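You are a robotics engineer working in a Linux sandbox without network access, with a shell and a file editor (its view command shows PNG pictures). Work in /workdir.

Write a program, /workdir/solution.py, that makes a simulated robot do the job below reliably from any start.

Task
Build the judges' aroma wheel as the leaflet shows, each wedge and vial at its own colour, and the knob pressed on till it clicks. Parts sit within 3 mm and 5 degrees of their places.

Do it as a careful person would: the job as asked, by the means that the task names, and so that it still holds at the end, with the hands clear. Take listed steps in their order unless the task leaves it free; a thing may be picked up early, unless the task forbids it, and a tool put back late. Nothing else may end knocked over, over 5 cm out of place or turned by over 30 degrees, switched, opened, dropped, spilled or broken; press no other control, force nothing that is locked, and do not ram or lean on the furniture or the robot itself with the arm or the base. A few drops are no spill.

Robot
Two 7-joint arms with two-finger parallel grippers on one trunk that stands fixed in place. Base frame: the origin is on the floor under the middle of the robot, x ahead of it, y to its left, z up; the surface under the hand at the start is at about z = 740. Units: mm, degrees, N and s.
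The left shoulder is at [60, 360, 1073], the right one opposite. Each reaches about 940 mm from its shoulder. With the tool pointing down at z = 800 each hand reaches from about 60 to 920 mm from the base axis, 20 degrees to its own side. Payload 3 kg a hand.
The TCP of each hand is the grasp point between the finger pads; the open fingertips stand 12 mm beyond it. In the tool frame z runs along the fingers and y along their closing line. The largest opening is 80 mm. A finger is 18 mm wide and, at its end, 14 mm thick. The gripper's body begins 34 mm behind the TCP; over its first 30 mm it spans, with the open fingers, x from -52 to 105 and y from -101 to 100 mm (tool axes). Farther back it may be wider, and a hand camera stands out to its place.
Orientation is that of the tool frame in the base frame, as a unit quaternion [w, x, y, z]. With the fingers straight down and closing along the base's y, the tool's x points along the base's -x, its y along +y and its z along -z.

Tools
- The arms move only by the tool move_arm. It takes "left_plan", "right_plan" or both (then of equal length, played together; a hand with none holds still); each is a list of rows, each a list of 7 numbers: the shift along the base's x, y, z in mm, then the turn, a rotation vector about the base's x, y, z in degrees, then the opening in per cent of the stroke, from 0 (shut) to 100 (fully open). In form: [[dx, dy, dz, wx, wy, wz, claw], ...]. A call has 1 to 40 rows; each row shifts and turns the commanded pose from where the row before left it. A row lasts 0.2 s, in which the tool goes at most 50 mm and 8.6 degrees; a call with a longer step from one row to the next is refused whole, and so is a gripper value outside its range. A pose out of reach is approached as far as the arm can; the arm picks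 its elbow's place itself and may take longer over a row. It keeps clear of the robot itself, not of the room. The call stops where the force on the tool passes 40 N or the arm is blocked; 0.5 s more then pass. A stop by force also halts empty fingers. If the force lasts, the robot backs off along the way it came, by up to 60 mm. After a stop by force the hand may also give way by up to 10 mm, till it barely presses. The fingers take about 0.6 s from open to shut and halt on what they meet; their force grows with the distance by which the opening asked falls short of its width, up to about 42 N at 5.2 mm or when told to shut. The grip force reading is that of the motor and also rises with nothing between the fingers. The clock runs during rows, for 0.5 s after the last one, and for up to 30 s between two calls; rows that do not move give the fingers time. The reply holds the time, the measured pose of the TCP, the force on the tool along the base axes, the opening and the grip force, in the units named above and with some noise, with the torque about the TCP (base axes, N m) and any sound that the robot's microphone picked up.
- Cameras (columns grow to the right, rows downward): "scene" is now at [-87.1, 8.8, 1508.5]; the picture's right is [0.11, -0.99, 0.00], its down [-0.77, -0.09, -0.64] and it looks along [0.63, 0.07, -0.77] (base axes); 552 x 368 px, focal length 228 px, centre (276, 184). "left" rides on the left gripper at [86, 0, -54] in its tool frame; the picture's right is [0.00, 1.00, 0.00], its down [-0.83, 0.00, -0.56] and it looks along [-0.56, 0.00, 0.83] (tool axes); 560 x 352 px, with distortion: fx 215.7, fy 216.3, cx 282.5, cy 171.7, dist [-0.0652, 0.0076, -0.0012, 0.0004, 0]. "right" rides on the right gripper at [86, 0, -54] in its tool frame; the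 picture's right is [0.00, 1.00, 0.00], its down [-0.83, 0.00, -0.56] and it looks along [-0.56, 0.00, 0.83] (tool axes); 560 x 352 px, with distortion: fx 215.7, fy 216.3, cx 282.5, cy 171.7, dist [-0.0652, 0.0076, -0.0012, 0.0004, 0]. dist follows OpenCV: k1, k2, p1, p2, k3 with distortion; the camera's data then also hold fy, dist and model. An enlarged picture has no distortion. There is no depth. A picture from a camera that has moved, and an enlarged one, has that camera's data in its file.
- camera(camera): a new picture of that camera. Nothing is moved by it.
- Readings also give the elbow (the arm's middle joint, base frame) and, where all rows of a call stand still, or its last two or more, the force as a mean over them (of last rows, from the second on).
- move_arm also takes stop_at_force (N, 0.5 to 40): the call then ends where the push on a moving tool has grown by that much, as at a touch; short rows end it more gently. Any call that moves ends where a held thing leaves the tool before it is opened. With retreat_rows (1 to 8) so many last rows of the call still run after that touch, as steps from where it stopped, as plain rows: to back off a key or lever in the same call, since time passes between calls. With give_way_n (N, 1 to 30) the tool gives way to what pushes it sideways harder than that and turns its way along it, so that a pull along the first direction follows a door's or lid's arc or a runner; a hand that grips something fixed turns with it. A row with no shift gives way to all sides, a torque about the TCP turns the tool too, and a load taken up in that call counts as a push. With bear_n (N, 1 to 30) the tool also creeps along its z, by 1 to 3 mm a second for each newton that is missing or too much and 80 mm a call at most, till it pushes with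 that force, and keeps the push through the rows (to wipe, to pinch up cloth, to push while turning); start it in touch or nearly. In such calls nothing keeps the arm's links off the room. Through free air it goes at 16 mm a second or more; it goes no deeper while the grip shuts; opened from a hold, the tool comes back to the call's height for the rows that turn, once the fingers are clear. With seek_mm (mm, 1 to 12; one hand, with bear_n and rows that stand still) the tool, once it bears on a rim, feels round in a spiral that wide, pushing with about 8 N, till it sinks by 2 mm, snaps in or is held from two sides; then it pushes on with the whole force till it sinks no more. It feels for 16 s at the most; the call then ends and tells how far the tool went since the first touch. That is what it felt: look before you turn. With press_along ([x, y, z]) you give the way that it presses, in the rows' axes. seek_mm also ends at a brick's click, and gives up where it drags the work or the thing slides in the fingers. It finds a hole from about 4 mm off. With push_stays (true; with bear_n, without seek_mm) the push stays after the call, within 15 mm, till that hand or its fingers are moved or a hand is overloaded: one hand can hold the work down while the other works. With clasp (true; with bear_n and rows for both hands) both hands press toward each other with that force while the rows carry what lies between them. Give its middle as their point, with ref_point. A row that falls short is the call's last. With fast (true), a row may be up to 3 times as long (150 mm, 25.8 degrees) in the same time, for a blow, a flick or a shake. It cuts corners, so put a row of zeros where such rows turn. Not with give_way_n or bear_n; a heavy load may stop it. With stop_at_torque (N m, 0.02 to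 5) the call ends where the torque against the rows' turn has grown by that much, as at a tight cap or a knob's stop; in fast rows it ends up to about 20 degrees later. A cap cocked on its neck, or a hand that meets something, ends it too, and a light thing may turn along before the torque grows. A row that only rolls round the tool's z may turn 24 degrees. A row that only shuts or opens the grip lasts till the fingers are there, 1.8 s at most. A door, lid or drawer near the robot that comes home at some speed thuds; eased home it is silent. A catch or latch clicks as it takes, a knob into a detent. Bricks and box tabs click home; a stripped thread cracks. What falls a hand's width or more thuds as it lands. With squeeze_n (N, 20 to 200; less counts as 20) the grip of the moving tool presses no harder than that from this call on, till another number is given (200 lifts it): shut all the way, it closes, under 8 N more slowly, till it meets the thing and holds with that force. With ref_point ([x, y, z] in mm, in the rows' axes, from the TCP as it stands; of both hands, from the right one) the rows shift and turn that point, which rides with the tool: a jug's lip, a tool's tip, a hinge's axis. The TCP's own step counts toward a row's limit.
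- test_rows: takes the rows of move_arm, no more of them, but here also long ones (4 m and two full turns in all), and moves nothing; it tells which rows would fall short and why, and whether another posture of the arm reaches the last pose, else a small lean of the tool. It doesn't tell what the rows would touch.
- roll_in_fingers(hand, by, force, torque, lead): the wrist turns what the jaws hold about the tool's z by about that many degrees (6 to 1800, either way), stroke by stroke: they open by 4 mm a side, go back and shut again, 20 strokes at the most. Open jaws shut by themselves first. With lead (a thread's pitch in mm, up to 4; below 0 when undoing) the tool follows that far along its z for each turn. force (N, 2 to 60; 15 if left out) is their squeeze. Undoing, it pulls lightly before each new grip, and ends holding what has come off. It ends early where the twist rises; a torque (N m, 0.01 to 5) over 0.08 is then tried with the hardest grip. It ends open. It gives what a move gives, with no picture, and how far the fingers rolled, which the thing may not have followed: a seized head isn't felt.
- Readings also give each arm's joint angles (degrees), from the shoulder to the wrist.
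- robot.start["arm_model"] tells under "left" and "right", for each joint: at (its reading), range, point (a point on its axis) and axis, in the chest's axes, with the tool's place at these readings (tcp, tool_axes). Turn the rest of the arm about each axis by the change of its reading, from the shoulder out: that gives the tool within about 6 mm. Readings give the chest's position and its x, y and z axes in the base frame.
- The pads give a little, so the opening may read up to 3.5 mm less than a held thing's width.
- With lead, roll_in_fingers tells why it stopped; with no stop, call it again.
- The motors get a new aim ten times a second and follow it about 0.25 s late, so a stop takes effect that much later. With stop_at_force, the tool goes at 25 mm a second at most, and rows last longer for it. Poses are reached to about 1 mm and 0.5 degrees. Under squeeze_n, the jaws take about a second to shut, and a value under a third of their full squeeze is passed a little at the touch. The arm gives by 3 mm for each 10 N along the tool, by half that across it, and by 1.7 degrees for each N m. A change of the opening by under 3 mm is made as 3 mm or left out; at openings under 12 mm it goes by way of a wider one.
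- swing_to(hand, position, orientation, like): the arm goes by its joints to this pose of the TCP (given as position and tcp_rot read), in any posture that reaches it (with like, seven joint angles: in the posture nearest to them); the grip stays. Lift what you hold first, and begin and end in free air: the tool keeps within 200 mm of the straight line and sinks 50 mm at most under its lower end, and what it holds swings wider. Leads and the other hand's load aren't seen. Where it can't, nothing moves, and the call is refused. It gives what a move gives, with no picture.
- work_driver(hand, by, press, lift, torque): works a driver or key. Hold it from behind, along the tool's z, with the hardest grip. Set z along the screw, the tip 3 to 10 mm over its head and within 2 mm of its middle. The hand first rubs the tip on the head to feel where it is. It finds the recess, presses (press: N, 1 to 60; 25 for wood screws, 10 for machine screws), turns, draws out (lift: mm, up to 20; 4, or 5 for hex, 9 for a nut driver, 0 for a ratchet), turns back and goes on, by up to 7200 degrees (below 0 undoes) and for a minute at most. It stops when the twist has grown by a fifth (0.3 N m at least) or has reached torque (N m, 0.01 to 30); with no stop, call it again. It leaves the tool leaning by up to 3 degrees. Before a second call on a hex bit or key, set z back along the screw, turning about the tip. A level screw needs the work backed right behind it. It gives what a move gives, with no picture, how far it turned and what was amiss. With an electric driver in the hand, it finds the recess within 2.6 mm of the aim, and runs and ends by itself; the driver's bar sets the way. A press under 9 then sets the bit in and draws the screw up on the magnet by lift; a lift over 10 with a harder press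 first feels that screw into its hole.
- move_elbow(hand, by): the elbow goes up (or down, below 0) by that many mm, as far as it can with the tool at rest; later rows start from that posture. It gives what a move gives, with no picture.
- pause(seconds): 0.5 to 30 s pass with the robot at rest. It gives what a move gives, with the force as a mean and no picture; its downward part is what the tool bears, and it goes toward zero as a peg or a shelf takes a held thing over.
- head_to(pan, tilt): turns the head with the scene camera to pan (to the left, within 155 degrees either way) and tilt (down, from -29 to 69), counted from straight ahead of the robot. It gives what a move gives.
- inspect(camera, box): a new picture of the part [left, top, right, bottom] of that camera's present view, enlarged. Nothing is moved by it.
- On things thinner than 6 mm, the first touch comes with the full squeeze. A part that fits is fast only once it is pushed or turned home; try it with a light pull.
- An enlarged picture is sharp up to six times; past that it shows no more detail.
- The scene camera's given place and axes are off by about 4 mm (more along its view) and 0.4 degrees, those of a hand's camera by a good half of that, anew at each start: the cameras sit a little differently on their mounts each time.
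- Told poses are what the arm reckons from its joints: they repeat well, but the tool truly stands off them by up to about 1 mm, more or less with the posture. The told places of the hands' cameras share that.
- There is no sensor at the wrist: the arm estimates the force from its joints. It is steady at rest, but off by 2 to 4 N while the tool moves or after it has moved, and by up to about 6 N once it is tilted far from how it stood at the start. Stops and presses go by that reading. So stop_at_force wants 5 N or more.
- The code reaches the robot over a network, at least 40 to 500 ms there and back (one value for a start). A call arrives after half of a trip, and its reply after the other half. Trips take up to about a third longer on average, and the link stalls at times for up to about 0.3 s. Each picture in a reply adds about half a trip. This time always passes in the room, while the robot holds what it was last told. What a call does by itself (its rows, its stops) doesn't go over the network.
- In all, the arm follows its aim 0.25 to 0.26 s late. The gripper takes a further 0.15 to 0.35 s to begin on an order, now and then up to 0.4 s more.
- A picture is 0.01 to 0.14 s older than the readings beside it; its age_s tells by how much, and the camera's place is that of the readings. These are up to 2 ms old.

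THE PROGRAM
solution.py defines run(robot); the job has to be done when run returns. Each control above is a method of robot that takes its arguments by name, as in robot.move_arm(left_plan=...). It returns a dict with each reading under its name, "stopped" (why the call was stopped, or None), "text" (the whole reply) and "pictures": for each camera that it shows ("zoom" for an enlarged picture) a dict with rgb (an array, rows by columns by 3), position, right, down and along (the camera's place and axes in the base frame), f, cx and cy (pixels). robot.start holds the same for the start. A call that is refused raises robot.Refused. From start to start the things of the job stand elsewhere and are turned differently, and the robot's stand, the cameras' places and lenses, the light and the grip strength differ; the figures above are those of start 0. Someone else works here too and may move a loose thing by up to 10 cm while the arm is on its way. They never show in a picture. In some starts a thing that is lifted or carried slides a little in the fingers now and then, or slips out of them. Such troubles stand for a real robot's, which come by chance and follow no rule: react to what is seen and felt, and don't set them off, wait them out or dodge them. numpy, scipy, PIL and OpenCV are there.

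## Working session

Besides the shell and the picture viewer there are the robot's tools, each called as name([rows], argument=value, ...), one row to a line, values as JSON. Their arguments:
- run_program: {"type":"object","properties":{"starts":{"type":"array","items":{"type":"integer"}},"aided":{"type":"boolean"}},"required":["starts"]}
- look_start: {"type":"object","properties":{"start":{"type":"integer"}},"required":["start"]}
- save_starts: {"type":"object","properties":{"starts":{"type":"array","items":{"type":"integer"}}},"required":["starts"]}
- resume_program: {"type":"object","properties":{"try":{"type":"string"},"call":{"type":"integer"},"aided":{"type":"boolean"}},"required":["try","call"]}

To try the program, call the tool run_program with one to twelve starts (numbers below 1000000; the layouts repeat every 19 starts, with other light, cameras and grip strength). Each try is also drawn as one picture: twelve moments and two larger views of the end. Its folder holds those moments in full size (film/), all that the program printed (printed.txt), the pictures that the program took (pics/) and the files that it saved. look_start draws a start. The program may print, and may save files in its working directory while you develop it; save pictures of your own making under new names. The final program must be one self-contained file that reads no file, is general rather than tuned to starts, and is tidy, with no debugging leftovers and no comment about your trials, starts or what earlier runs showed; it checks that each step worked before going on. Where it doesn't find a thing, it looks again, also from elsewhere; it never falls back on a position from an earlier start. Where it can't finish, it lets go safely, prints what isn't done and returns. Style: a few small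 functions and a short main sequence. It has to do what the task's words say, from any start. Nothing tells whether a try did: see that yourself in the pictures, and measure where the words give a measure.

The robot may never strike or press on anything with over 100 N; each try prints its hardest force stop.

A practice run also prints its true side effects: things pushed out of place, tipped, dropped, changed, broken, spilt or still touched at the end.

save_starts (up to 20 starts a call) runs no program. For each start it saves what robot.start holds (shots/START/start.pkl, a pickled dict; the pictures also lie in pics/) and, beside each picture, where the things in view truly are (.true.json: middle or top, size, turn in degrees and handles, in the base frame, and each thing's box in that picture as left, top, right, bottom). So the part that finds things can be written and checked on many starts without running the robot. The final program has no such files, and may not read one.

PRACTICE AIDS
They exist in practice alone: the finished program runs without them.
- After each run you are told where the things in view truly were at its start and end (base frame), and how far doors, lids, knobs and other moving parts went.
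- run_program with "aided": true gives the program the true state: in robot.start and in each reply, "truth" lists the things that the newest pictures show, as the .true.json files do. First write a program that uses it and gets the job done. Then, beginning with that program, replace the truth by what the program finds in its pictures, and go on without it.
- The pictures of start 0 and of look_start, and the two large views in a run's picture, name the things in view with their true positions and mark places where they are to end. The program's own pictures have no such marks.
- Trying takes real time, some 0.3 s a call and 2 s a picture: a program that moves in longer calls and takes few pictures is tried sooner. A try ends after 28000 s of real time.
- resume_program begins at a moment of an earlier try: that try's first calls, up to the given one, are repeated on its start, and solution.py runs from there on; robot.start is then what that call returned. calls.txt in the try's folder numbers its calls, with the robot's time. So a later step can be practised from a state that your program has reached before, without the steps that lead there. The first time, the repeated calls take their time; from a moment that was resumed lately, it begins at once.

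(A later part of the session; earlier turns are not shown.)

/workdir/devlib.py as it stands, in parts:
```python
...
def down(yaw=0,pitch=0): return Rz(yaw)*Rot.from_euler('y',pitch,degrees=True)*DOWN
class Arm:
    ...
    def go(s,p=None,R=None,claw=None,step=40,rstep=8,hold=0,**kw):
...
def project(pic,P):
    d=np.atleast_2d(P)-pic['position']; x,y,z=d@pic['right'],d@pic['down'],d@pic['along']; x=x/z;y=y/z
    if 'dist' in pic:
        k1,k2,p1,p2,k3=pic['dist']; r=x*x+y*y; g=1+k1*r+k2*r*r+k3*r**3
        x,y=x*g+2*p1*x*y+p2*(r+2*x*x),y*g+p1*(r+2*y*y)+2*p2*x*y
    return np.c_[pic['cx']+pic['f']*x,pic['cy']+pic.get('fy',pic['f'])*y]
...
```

View /tmp/m.png

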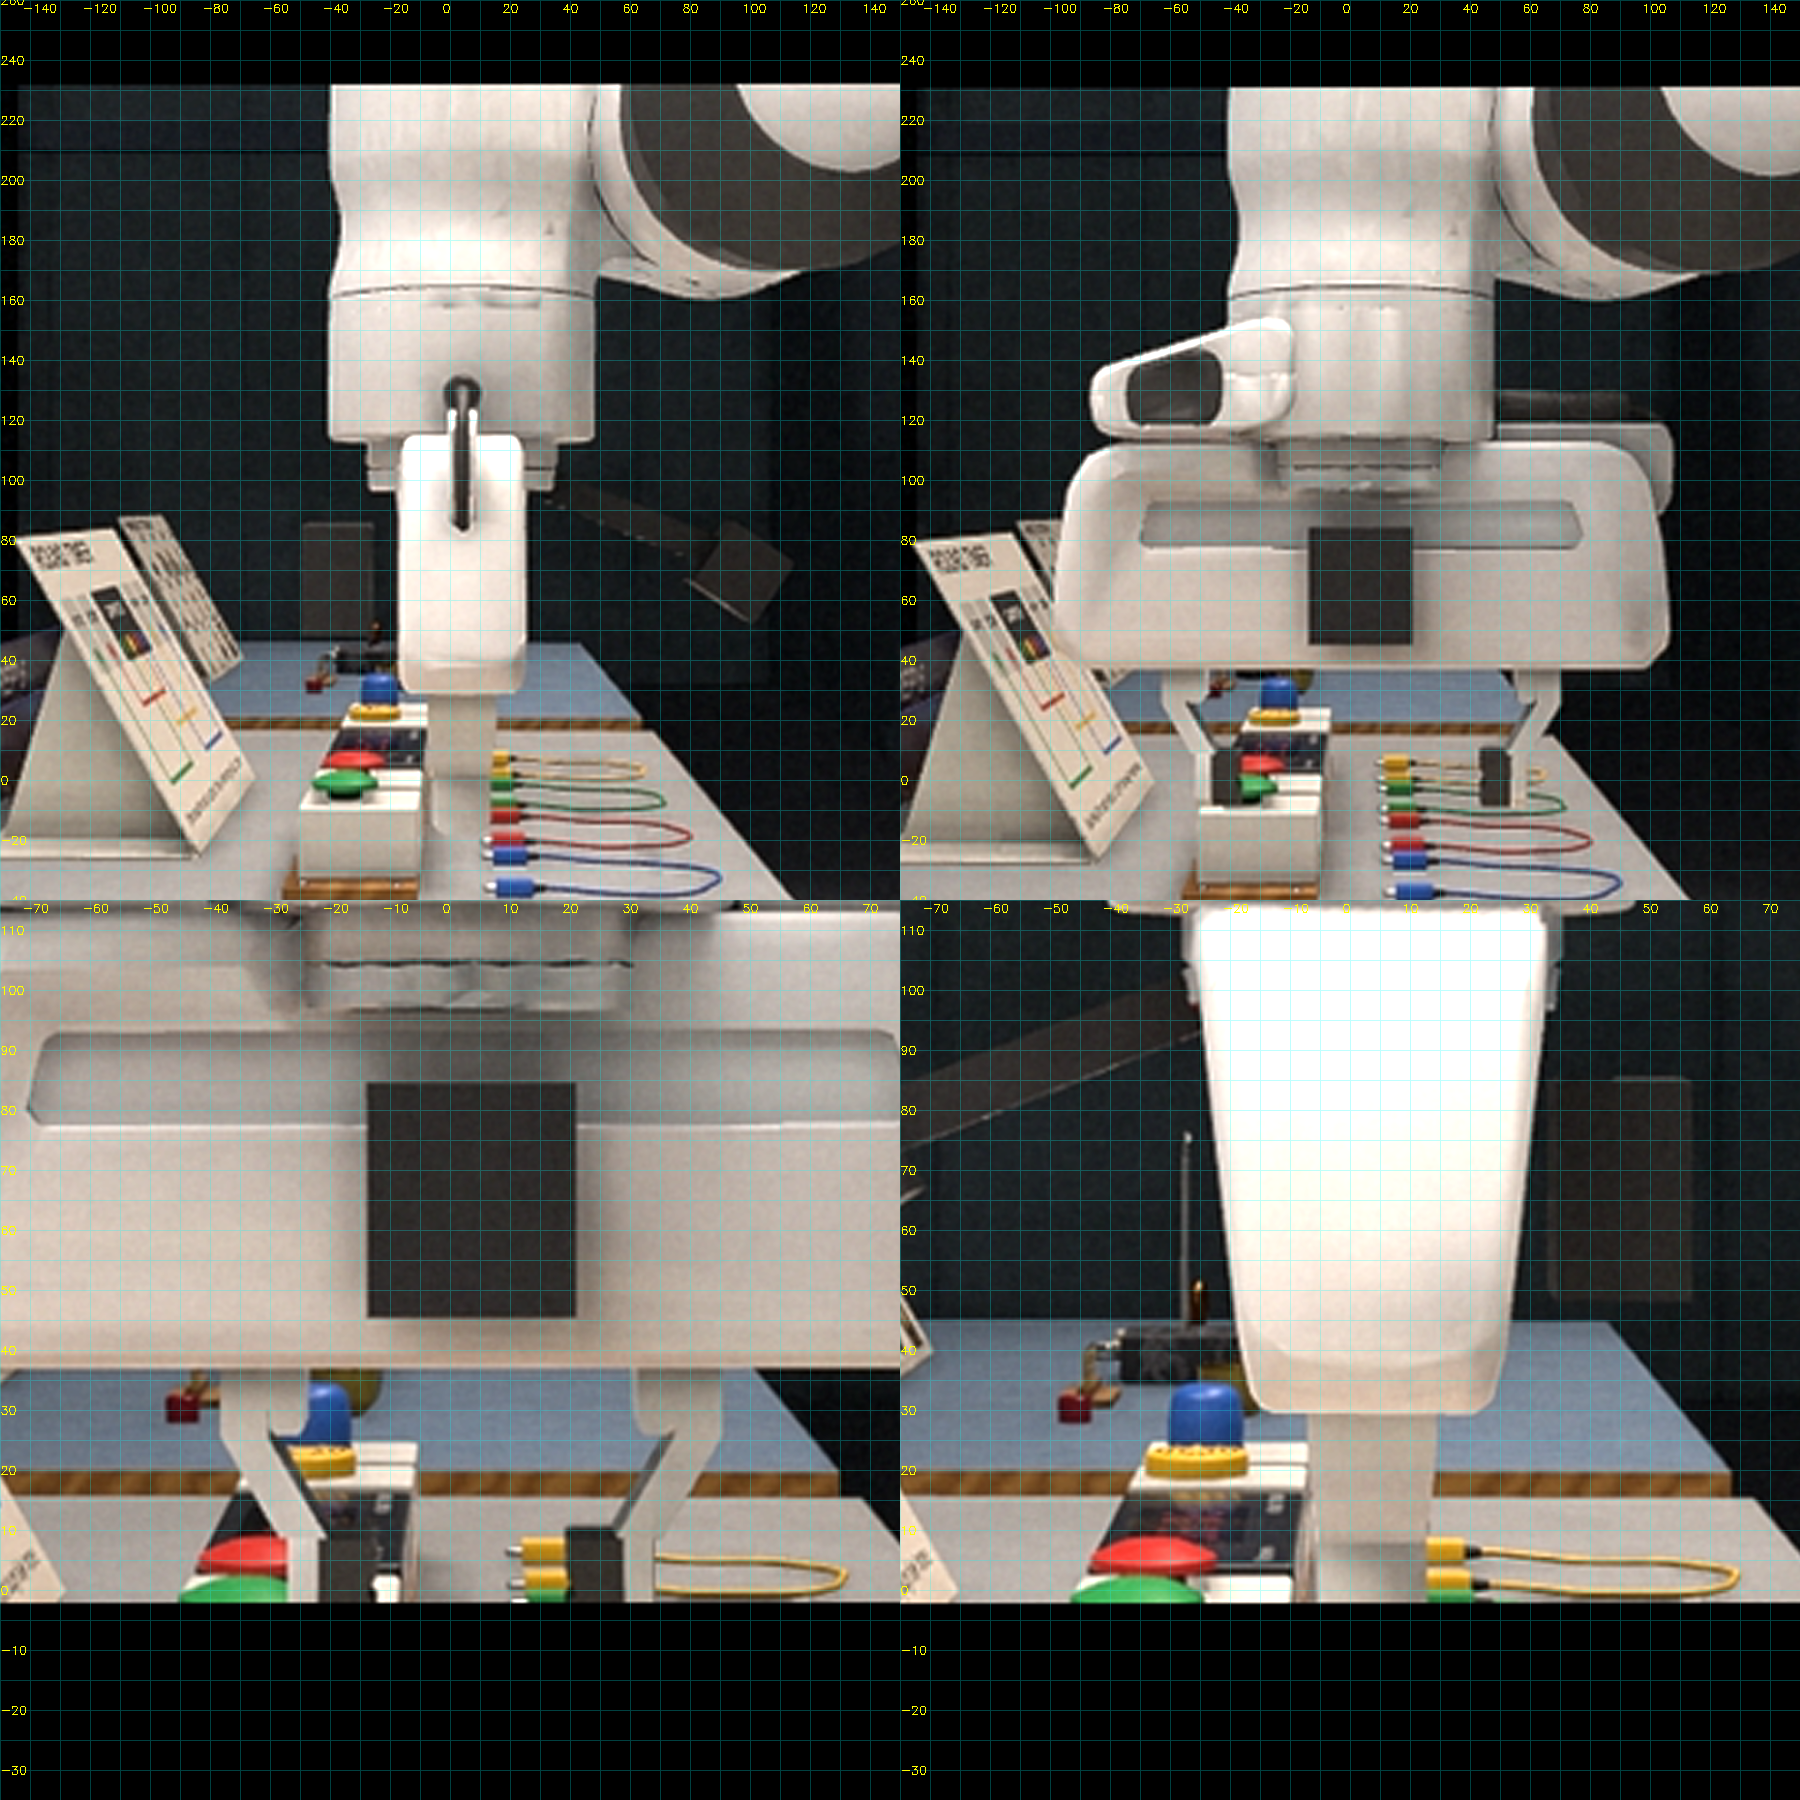

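View /tmp/k.png

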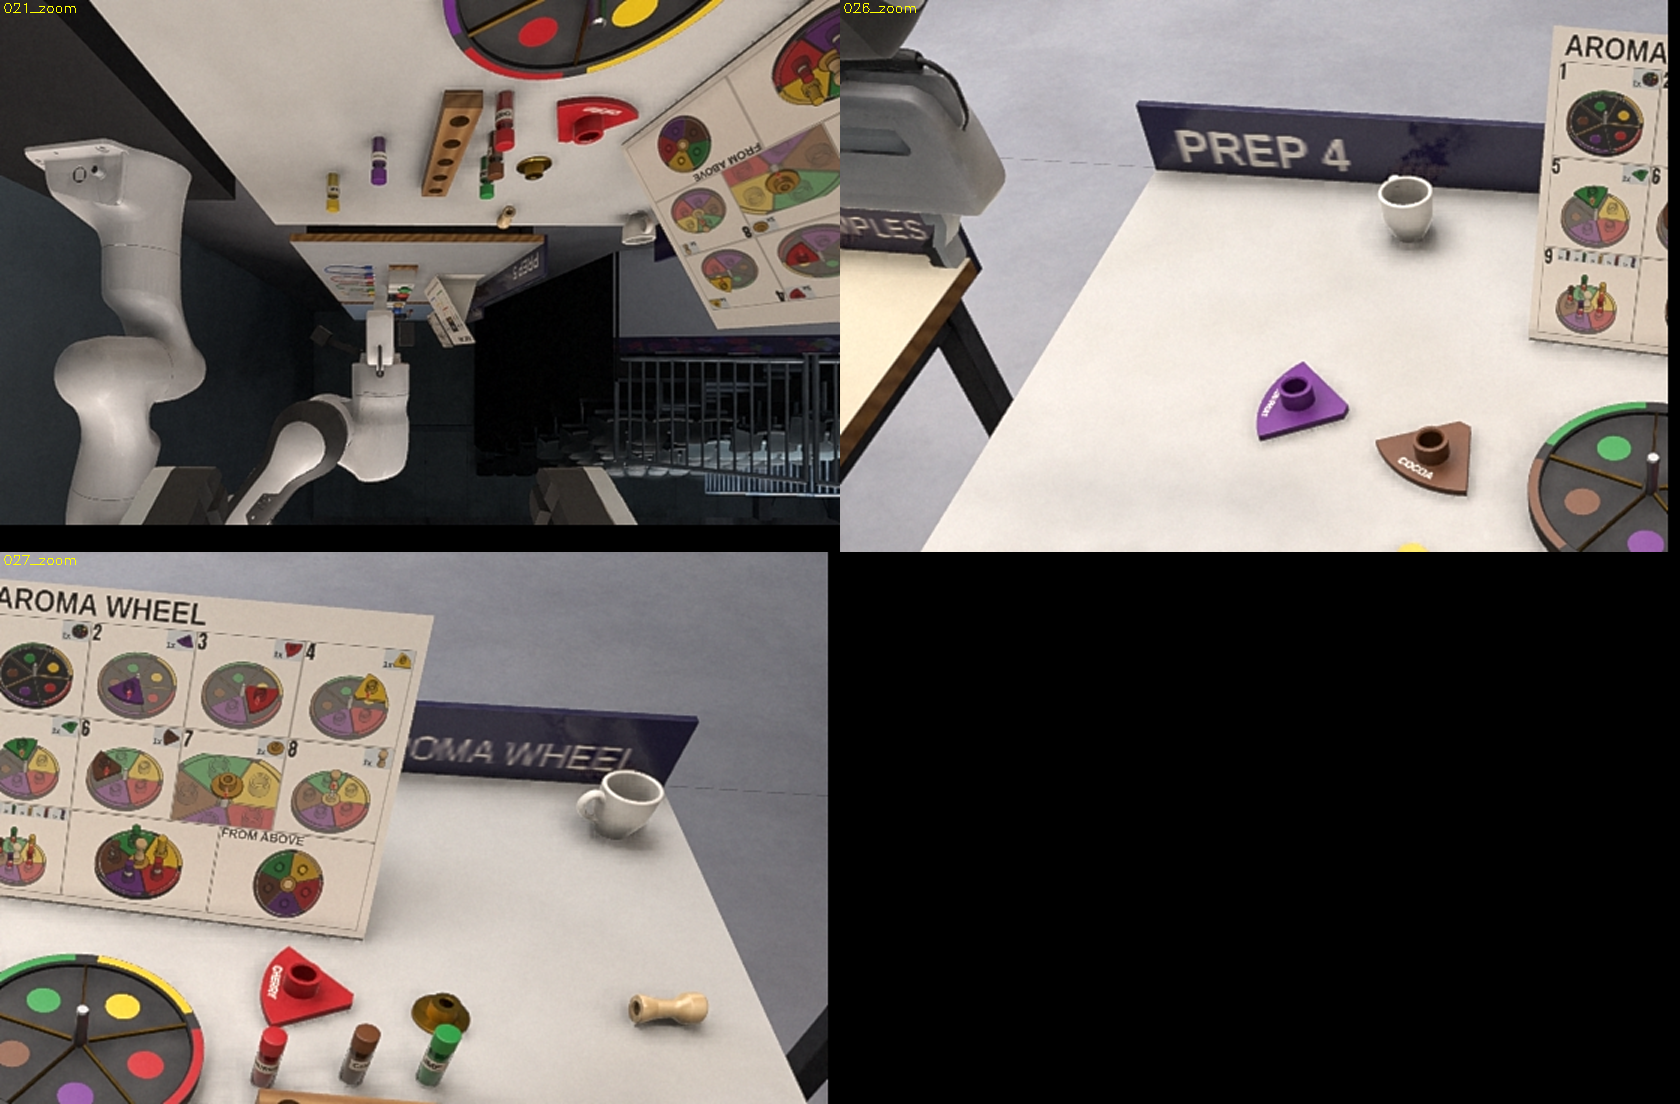

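```bash
cd /workdir; cat devlib.py > solution.py; cat >> solution.py <<'E'
def run(robot):
    L,R=Arm(robot,'left'),Arm(robot,'right'); log={}; truth={}
    def note(r):
        for t in r.get('truth') or []: truth[t['name']]=t
    def shot(cam,box,tag):
        r=robot.inspect(camera=cam,box=[int(b) for b in box]) if box is not None else robot.camera(camera=cam)
        note(r); log[tag]=dict(pic=r['pictures']['zoom' if box is not None else cam],L=(L.p.copy(),L.R.as_quat()),R=(R.p.copy(),R.R.as_quat()))
        return log[tag]['pic']
    note(robot.start)
    L.go([400,600,1080],down(0,20)); R.go([400,-600,1080],down(0,20))
    robot.head_to(pan=-5,tilt=48)
    pic=shot('scene',None,'full')
    c=np.array(truth['aroma wheel base']['centre'])
    for tag,o in (('left',[0,330,0]),('right',[-20,-330,0]),('mid',[150,0,60])):
        u,v=project(pic,c+o)[0]; h=pic['f']*.26; w=1.5*h
        shot('scene',[max(0,u-w),v-h,min(552,u+w),v+h],tag)
    shot('left',[150,200,410,350],'fingersL'); shot('right',[150,200,410,350],'fingersR')
    R.go([c[0]+30,c[1]-330,1090],down(0,25),hold=1)
    shot('right',None,'overfull'); shot('right',[110,50,450,260],'over')
    log['truth']=truth
    pickle.dump(log,open('log.pkl','wb'))
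E
```

```text
(no output)
```

run_program(starts=[0,1,2,3,4,5,6,7,8,9], aided=true)

```text
start 0: the program ran to its end; ended at 13 s after 12 calls; force stops 0; side effects: none; picture: runs/007_start0/film.png
truly, at the start (base frame, mm): purple wedge middle [698.0, 350.0, 754.0], turned 172.0 degrees; purple aroma vial middle [447.0, -266.0, 771.0], turned 141.0 degrees; red wedge middle [711.0, -215.0, 754.0], turned 169.0 degrees; red aroma vial middle [594.0, -168.0, 771.0], turned -119.0 degrees; yellow wedge middle [487.0, 197.0, 754.0], turned -73.0 degrees; yellow aroma vial middle [369.0, -379.0, 771.0], turned 128.0 degrees; green wedge middle [368.0, 404.0, 754.0], turned 27.0 degrees; green aroma vial middle [613.0, -317.0, 771.0], turned -135.0 degrees; brown wedge middle [647.0, 207.0, 754.0], turned -119.0 degrees; brown aroma vial middle [607.0, -248.0, 771.0], turned -43.0 degrees; brass hub middle [694.0, -340.0, 750.0], turned -102.0 degrees; centre knob middle [716.0, -549.0, 754.0], turned 95.0 degrees; vial rack middle [545.0, -290.0, 751.0], turned -90.0 degrees; aroma wheel base middle [610.0, 0.0, 769.0], turned -90.0 degrees; leaflet middle [905.0, -75.0, 873.0], turned -94.0 degrees
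truly, at the end (base frame, mm): purple wedge middle [698.0, 350.0, 754.0], turned 172.0 degrees; purple aroma vial middle [447.0, -266.0, 771.0], turned 141.0 degrees; red wedge middle [711.0, -215.0, 754.0], turned 169.0 degrees; red aroma vial middle [594.0, -168.0, 771.0], turned -119.0 degrees; yellow wedge middle [487.0, 197.0, 754.0], turned -73.0 degrees; yellow aroma vial middle [369.0, -379.0, 771.0], turned 128.0 degrees; green wedge middle [368.0, 404.0, 754.0], turned 27.0 degrees; green aroma vial middle [613.0, -317.0, 771.0], turned -135.0 degrees; brown wedge middle [647.0, 207.0, 754.0], turned -119.0 degrees; brown aroma vial middle [607.0, -248.0, 771.0], turned -43.0 degrees; brass hub middle [694.0, -340.0, 750.0], turned -102.0 degrees; centre knob middle [716.0, -549.0, 754.0], turned 95.0 degrees; vial rack middle [545.0, -290.0, 751.0], turned -90.0 degrees

start 1: the program ran to its end; ended at 11 s after 12 calls; force stops 0; side effects: none; picture: runs/007_start1/film.png
truly, at the start (base frame, mm): purple wedge middle [838.0, 326.0, 754.0], turned 124.0 degrees; purple aroma vial middle [570.0, -407.0, 771.0], turned 129.0 degrees; red wedge middle [795.0, -313.0, 754.0], turned 69.0 degrees; red aroma vial middle [458.0, -131.0, 771.0], turned -20.0 degrees; yellow wedge middle [512.0, 68.0, 754.0], turned 19.0 degrees; yellow aroma vial middle [723.0, -504.0, 771.0], turned 141.0 degrees; green wedge middle [518.0, 303.0, 754.0], turned 4.0 degrees; green aroma vial middle [611.0, -339.0, 771.0], turned 126.0 degrees; brown wedge middle [738.0, 174.0, 754.0], turned 178.0 degrees; brown aroma vial middle [572.0, -228.0, 771.0], turned -144.0 degrees; brass hub middle [438.0, -289.0, 750.0], turned -165.0 degrees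; centre knob middle [812.0, -467.0, 754.0], turned -74.0 degrees; vial rack middle [645.0, -340.0, 751.0], turned -90.0 degrees; aroma wheel base middle [710.0, -50.0, 769.0], turned -90.0 degrees
truly, at the end (base frame, mm): purple wedge middle [838.0, 326.0, 754.0], turned 124.0 degrees; purple aroma vial middle [570.0, -407.0, 771.0], turned 129.0 degrees; red wedge middle [795.0, -313.0, 754.0], turned 69.0 degrees; red aroma vial middle [458.0, -131.0, 771.0], turned -20.0 degrees; yellow wedge middle [512.0, 68.0, 754.0], turned 19.0 degrees; yellow aroma vial middle [723.0, -504.0, 771.0], turned 141.0 degrees; green wedge middle [518.0, 303.0, 754.0], turned 4.0 degrees; green aroma vial middle [611.0, -339.0, 771.0], turned 126.0 degrees; brown wedge middle [738.0, 174.0, 754.0], turned 178.0 degrees; brown aroma vial middle [572.0, -228.0, 771.0], turned -144.0 degrees; brass hub middle [438.0, -289.0, 750.0], turned -165.0 degrees; centre knob middle [812.0, -467.0, 754.0], turned -74.0 degrees; vial rack middle [645.0, -340.0, 751.0], turned -90.0 degrees

start 2: the program ran to its end; ended at 12 s after 12 calls; force stops 0; side effects: none; picture: runs/007_start2/film.png
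truly, at the start (base frame, mm): purple wedge middle [850.0, 288.0, 754.0], turned 179.0 degrees; purple aroma vial middle [702.0, -441.0, 771.0], turned -71.0 degrees; red wedge middle [747.0, -336.0, 754.0], turned 159.0 degrees; red aroma vial middle [458.0, -254.0, 771.0], turned -177.0 degrees; yellow wedge middle [583.0, 83.0, 754.0], turned 90.0 degrees; yellow aroma vial middle [524.0, -514.0, 771.0], turned 124.0 degrees; green wedge middle [538.0, 230.0, 754.0], turned 70.0 degrees; green aroma vial middle [496.0, -407.0, 771.0], turned 174.0 degrees; brown wedge middle [717.0, 99.0, 754.0], turned 114.0 degrees; brown aroma vial middle [522.0, -311.0, 771.0], turned 3.0 degrees; brass hub middle [722.0, -551.0, 750.0], turned 6.0 degrees; centre knob middle [875.0, -394.0, 754.0], turned -131.0 degrees; aroma wheel base middle [660.0, -100.0, 769.0], turned -90.0 degrees; vial rack middle [595.0, -390.0, 751.0], turned -90.0 degrees
truly, at the end (base frame, mm): purple wedge middle [850.0, 288.0, 754.0], turned 179.0 degrees; purple aroma vial middle [702.0, -441.0, 771.0], turned -71.0 degrees; red wedge middle [747.0, -336.0, 754.0], turned 159.0 degrees; red aroma vial middle [458.0, -254.0, 771.0], turned -177.0 degrees; yellow wedge middle [583.0, 83.0, 754.0], turned 90.0 degrees; yellow aroma vial middle [524.0, -514.0, 771.0], turned 124.0 degrees; green wedge middle [538.0, 230.0, 754.0], turned 70.0 degrees; green aroma vial middle [496.0, -407.0, 771.0], turned 174.0 degrees; brown wedge middle [717.0, 99.0, 754.0], turned 114.0 degrees; brown aroma vial middle [522.0, -311.0, 771.0], turned 3.0 degrees; brass hub middle [722.0, -551.0, 750.0], turned 6.0 degrees; centre knob middle [875.0, -394.0, 754.0], turned -131.0 degrees; vial rack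 middle [595.0, -390.0, 751.0], turned -90.0 degrees

start 3: the program ran to its end; ended at 12 s after 12 calls; force stops 0; side effects: none; picture: runs/007_start3/film.png
truly, at the start (base frame, mm): purple wedge middle [686.0, 362.0, 754.0], turned -74.0 degrees; purple aroma vial middle [587.0, -356.0, 771.0], turned -88.0 degrees; red wedge middle [751.0, -247.0, 754.0], turned -106.0 degrees; red aroma vial middle [516.0, -231.0, 771.0], turned -118.0 degrees; yellow wedge middle [555.0, 162.0, 754.0], turned -157.0 degrees; yellow aroma vial middle [502.0, -386.0, 771.0], turned 78.0 degrees; green wedge middle [469.0, 333.0, 754.0], turned -141.0 degrees; green aroma vial middle [463.0, -247.0, 771.0], turned 55.0 degrees; brown wedge middle [741.0, 189.0, 754.0], turned 2.0 degrees; brown aroma vial middle [621.0, -254.0, 771.0], turned -19.0 degrees; brass hub middle [791.0, -431.0, 750.0], turned 50.0 degrees; centre knob middle [700.0, -386.0, 754.0], turned -117.0 degrees; vial rack middle [429.0, -224.0, 751.0], turned -104.0 degrees; aroma wheel base middle [610.0, -50.0, 769.0], turned -90.0 degrees
truly, at the end (base frame, mm): purple wedge middle [686.0, 362.0, 754.0], turned -74.0 degrees; purple aroma vial middle [587.0, -356.0, 771.0], turned -88.0 degrees; red wedge middle [751.0, -247.0, 754.0], turned -106.0 degrees; red aroma vial middle [516.0, -231.0, 771.0], turned -118.0 degrees; yellow wedge middle [555.0, 162.0, 754.0], turned -157.0 degrees; yellow aroma vial middle [502.0, -386.0, 771.0], turned 78.0 degrees; green wedge middle [469.0, 333.0, 754.0], turned -141.0 degrees; green aroma vial middle [463.0, -247.0, 771.0], turned 55.0 degrees; brown wedge middle [741.0, 189.0, 754.0], turned 2.0 degrees; brown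 aroma vial middle [621.0, -254.0, 771.0], turned -19.0 degrees; brass hub middle [791.0, -431.0, 750.0], turned 50.0 degrees; centre knob middle [700.0, -386.0, 754.0], turned -117.0 degrees; vial rack middle [429.0, -224.0, 751.0], turned -104.0 degrees

start 4: the program ran to its end; ended at 11 s after 12 calls; force stops 0; side effects: none; picture: runs/007_start4/film.png
truly, at the start (base frame, mm): purple wedge middle [843.0, 217.0, 754.0], turned -74.0 degrees; purple aroma vial middle [481.0, -509.0, 771.0], turned 155.0 degrees; red wedge middle [698.0, -428.0, 754.0], turned 124.0 degrees; red aroma vial middle [387.0, -322.0, 771.0], turned -176.0 degrees; yellow wedge middle [542.0, 71.0, 754.0], turned -172.0 degrees; yellow aroma vial middle [555.0, -657.0, 771.0], turned 131.0 degrees; green wedge middle [678.0, 220.0, 754.0], turned 153.0 degrees; green aroma vial middle [478.0, -423.0, 771.0], turned -149.0 degrees; brown wedge middle [708.0, 66.0, 754.0], turned 21.0 degrees; brown aroma vial middle [471.0, -320.0, 771.0], turned 156.0 degrees; brass hub middle [368.0, -184.0, 750.0], turned -118.0 degrees; centre knob middle [698.0, -637.0, 754.0], turned -146.0 degrees; aroma wheel base middle [610.0, -150.0, 769.0], turned -90.0 degrees; vial rack middle [545.0, -440.0, 751.0], turned -90.0 degrees
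truly, at the end (base frame, mm): purple wedge middle [843.0, 217.0, 754.0], turned -74.0 degrees; purple aroma vial middle [481.0, -509.0, 771.0], turned 155.0 degrees; red wedge middle [698.0, -428.0, 754.0], turned 124.0 degrees; red aroma vial middle [387.0, -322.0, 771.0], turned -176.0 degrees; yellow wedge middle [542.0, 71.0, 754.0], turned -172.0 degrees; yellow aroma vial middle [555.0, -657.0, 771.0], turned 131.0 degrees; green wedge middle [678.0, 220.0, 754.0], turned 153.0 degrees; green aroma vial middle [478.0, -423.0, 771.0], turned -149.0 degrees; brown wedge middle [708.0, 66.0, 754.0], turned 21.0 degrees; brown aroma vial middle [471.0, -320.0, 771.0], turned 156.0 degrees; brass hub middle [368.0, -184.0, 750.0], turned -118.0 degrees; centre knob middle [698.0, -637.0, 754.0], turned -146.0 degrees; vial rack middle [545.0, -440.0, 751.0], turned -90.0 degrees; leaflet middle [892.0, -230.0, 873.0], turned -91.0 degrees

start 5: the program ran to its end; ended at 11 s after 12 calls; force stops 0; side effects: none; picture: runs/007_start5/film.png
truly, at the start (base frame, mm): purple wedge middle [682.0, 301.0, 754.0], turned -110.0 degrees; purple aroma vial middle [545.0, -492.0, 776.0], turned -90.0 degrees; red wedge middle [675.0, -378.0, 754.0], turned -105.0 degrees; red aroma vial middle [418.0, -186.0, 771.0], turned -118.0 degrees; yellow wedge middle [450.0, 35.0, 754.0], turned -179.0 degrees; yellow aroma vial middle [629.0, -518.0, 771.0], turned 131.0 degrees; green wedge middle [396.0, 185.0, 754.0], turned -17.0 degrees; green aroma vial middle [413.0, -339.0, 771.0], turned 116.0 degrees; brown wedge middle [612.0, 134.0, 754.0], turned 157.0 degrees; brown aroma vial middle [467.0, -413.0, 771.0], turned 140.0 degrees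; brass hub middle [392.0, -561.0, 750.0], turned 19.0 degrees; centre knob middle [705.0, -606.0, 754.0], turned 143.0 degrees; vial rack middle [545.0, -440.0, 751.0], turned -90.0 degrees; aroma wheel base middle [610.0, -150.0, 769.0], turned -90.0 degrees
truly, at the end (base frame, mm): purple wedge middle [682.0, 301.0, 754.0], turned -110.0 degrees; purple aroma vial middle [545.0, -492.0, 776.0], turned -90.0 degrees; red wedge middle [675.0, -378.0, 754.0], turned -105.0 degrees; red aroma vial middle [418.0, -186.0, 771.0], turned -118.0 degrees; yellow wedge middle [450.0, 35.0, 754.0], turned -179.0 degrees; yellow aroma vial middle [629.0, -518.0, 771.0], turned 131.0 degrees; green wedge middle [396.0, 185.0, 754.0], turned -17.0 degrees; green aroma vial middle [413.0, -339.0, 771.0], turned 116.0 degrees; brown wedge middle [612.0, 134.0, 754.0], turned 157.0 degrees; brown aroma vial middle [467.0, -413.0, 771.0], turned 140.0 degrees; brass hub middle [392.0, -561.0, 750.0], turned 19.0 degrees; centre knob middle [705.0, -606.0, 754.0], turned 143.0 degrees; vial rack middle [545.0, -440.0, 751.0], turned -90.0 degrees; leaflet middle [861.0, -256.0, 873.0], turned -88.0 degrees

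start 6: the program ran to its end; ended at 12 s after 12 calls; force stops 0; side effects: none; picture: runs/007_start6/film.png
truly, at the start (base frame, mm): purple wedge middle [840.0, 359.0, 754.0], turned 163.0 degrees; purple aroma vial middle [780.0, -480.0, 771.0], turned -8.0 degrees; red wedge middle [852.0, -343.0, 754.0], turned 83.0 degrees; red aroma vial middle [750.0, -317.0, 771.0], turned -57.0 degrees; yellow wedge middle [672.0, 171.0, 754.0], turned -179.0 degrees; yellow aroma vial middle [769.0, -436.0, 771.0], turned 167.0 degrees; green wedge middle [647.0, 306.0, 754.0], turned -64.0 degrees; green aroma vial middle [744.0, -366.0, 771.0], turned 46.0 degrees; brown wedge middle [858.0, 138.0, 754.0], turned -33.0 degrees; brown aroma vial middle [583.0, -355.0, 771.0], turned -155.0 degrees; brass hub middle [865.0, -468.0, 750.0], turned 54.0 degrees; centre knob middle [794.0, -569.0, 754.0], turned -128.0 degrees; vial rack middle [695.0, -390.0, 751.0], turned -90.0 degrees; aroma wheel base middle [760.0, -100.0, 769.0], turned -90.0 degrees
truly, at the end (base frame, mm): purple wedge middle [840.0, 359.0, 754.0], turned 163.0 degrees; purple aroma vial middle [780.0, -480.0, 771.0], turned -8.0 degrees; red wedge middle [852.0, -343.0, 754.0], turned 83.0 degrees; red aroma vial middle [750.0, -317.0, 771.0], turned -57.0 degrees; yellow wedge middle [672.0, 171.0, 754.0], turned -179.0 degrees; yellow aroma vial middle [769.0, -436.0, 771.0], turned 167.0 degrees; green wedge middle [647.0, 306.0, 754.0], turned -64.0 degrees; green aroma vial middle [744.0, -366.0, 771.0], turned 46.0 degrees; brown wedge middle [858.0, 138.0, 754.0], turned -33.0 degrees; brown aroma vial middle [583.0, -355.0, 771.0], turned -155.0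 degrees; brass hub middle [865.0, -468.0, 750.0], turned 54.0 degrees; centre knob middle [794.0, -569.0, 754.0], turned -128.0 degrees; vial rack middle [695.0, -390.0, 751.0], turned -90.0 degrees

start 7: the program ran to its end; ended at 11 s after 12 calls; force stops 0; side effects: none; picture: runs/007_start7/film.png
truly, at the start (base frame, mm): purple wedge middle [784.0, 394.0, 754.0], turned 79.0 degrees; purple aroma vial middle [537.0, -230.0, 771.0], turned -35.0 degrees; red wedge middle [863.0, -290.0, 754.0], turned -175.0 degrees; red aroma vial middle [673.0, -196.0, 776.0], turned -69.0 degrees; yellow wedge middle [505.0, 166.0, 754.0], turned -148.0 degrees; yellow aroma vial middle [554.0, -329.0, 771.0], turned 84.0 degrees; green wedge middle [423.0, 332.0, 754.0], turned 39.0 degrees; green aroma vial middle [710.0, -293.0, 776.0], turned -69.0 degrees; brown wedge middle [700.0, 243.0, 754.0], turned 27.0 degrees; brown aroma vial middle [691.0, -244.0, 776.0], turned -69.0 degrees; brass hub middle [600.0, -230.0, 750.0], turned 89.0 degrees; centre knob middle [556.0, -505.0, 754.0], turned -102.0 degrees; aroma wheel base middle [710.0, 0.0, 769.0], turned -90.0 degrees; vial rack middle [710.0, -293.0, 751.0], turned -69.0 degrees
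truly, at the end (base frame, mm): purple wedge middle [784.0, 394.0, 754.0], turned 79.0 degrees; purple aroma vial middle [537.0, -230.0, 771.0], turned -35.0 degrees; red wedge middle [863.0, -290.0, 754.0], turned -175.0 degrees; red aroma vial middle [673.0, -196.0, 776.0], turned -69.0 degrees; yellow wedge middle [505.0, 166.0, 754.0], turned -148.0 degrees; yellow aroma vial middle [554.0, -329.0, 771.0], turned 84.0 degrees; green wedge middle [423.0, 332.0, 754.0], turned 39.0 degrees; green aroma vial middle [710.0, -293.0, 776.0], turned -69.0 degrees; brown wedge middle [700.0, 243.0, 754.0], turned 27.0 degrees; brown aroma vial middle [691.0, -244.0, 776.0], turned -69.0 degrees; brass hub middle [600.0, -230.0, 750.0], turned 89.0 degrees; centre knob middle [556.0, -505.0, 754.0], turned -102.0 degrees; vial rack middle [710.0, -293.0, 751.0], turned -69.0 degrees

start 8: the program ran to its end; ended at 12 s after 12 calls; force stops 0; side effects: none; picture: runs/007_start8/film.png
truly, at the start (base frame, mm): purple wedge middle [752.0, 251.0, 754.0], turned -93.0 degrees; purple aroma vial middle [437.0, -414.0, 771.0], turned -107.0 degrees; red wedge middle [696.0, -371.0, 754.0], turned -5.0 degrees; red aroma vial middle [466.0, -126.0, 771.0], turned -63.0 degrees; yellow wedge middle [593.0, 130.0, 754.0], turned -16.0 degrees; yellow aroma vial middle [597.0, -439.0, 771.0], turned 131.0 degrees; green wedge middle [578.0, 297.0, 754.0], turned 90.0 degrees; green aroma vial middle [385.0, -377.0, 771.0], turned 117.0 degrees; brown wedge middle [728.0, 102.0, 754.0], turned 89.0 degrees; brown aroma vial middle [361.0, -231.0, 771.0], turned 2.0 degrees; brass hub middle [754.0, -508.0, 750.0], turned 21.0 degrees; centre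 knob middle [594.0, -585.0, 754.0], turned 160.0 degrees; aroma wheel base middle [610.0, -100.0, 769.0], turned -90.0 degrees; vial rack middle [561.0, -376.0, 751.0], turned -90.0 degrees; leaflet middle [939.0, -106.0, 873.0], turned -97.0 degrees
truly, at the end (base frame, mm): purple wedge middle [752.0, 251.0, 754.0], turned -93.0 degrees; purple aroma vial middle [437.0, -414.0, 771.0], turned -107.0 degrees; red wedge middle [696.0, -371.0, 754.0], turned -5.0 degrees; red aroma vial middle [466.0, -126.0, 771.0], turned -63.0 degrees; yellow wedge middle [593.0, 130.0, 754.0], turned -16.0 degrees; yellow aroma vial middle [597.0, -439.0, 771.0], turned 131.0 degrees; green wedge middle [578.0, 297.0, 754.0], turned 90.0 degrees; green aroma vial middle [385.0, -377.0, 771.0], turned 117.0 degrees; brown wedge middle [728.0, 102.0, 754.0], turned 89.0 degrees; brown aroma vial middle [361.0, -231.0, 771.0], turned 2.0 degrees; brass hub middle [754.0, -508.0, 750.0], turned 21.0 degrees; centre knob middle [594.0, -585.0, 754.0], turned 160.0 degrees; vial rack middle [561.0, -376.0, 751.0], turned -90.0 degrees

start 9: the program ran to its end; ended at 11 s after 12 calls; force stops 0; side effects: none; picture: runs/007_start9/film.png
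truly, at the start (base frame, mm): purple wedge middle [647.0, 470.0, 754.0], turned 33.0 degrees; purple aroma vial middle [639.0, -309.0, 771.0], turned 21.0 degrees; red wedge middle [714.0, -199.0, 754.0], turned -92.0 degrees; red aroma vial middle [507.0, -112.0, 771.0], turned -152.0 degrees; yellow wedge middle [428.0, 231.0, 754.0], turned 9.0 degrees; yellow aroma vial middle [585.0, -276.0, 771.0], turned 52.0 degrees; green wedge middle [416.0, 417.0, 754.0], turned -8.0 degrees; green aroma vial middle [590.0, -172.0, 771.0], turned 153.0 degrees; brown wedge middle [668.0, 297.0, 754.0], turned -120.0 degrees; brown aroma vial middle [379.0, -96.0, 771.0], turned -49.0 degrees; brass hub middle [446.0, -319.0, 750.0], turned 175.0 degrees; centre knob middle [810.0, -310.0, 754.0], turned 151.0 degrees; vial rack middle [545.0, -240.0, 751.0], turned -90.0 degrees; aroma wheel base middle [610.0, 50.0, 769.0], turned -90.0 degrees
truly, at the end (base frame, mm): purple wedge middle [647.0, 470.0, 754.0], turned 33.0 degrees; purple aroma vial middle [639.0, -309.0, 771.0], turned 21.0 degrees; red wedge middle [714.0, -199.0, 754.0], turned -92.0 degrees; red aroma vial middle [507.0, -112.0, 771.0], turned -152.0 degrees; yellow wedge middle [428.0, 231.0, 754.0], turned 9.0 degrees; yellow aroma vial middle [585.0, -276.0, 771.0], turned 52.0 degrees; green wedge middle [416.0, 417.0, 754.0], turned -8.0 degrees; green aroma vial middle [590.0, -172.0, 771.0], turned 153.0 degrees; brown wedge middle [668.0, 297.0, 754.0], turned -120.0 degrees; brown aroma vial middle [379.0, -96.0, 771.0], turned -49.0 degrees; brass hub middle [446.0, -319.0, 750.0], turned 175.0 degrees; centre knob middle [810.0, -310.0, 754.0], turned 151.0 degrees; vial rack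 middle [545.0, -240.0, 751.0], turned -90.0 degrees
```

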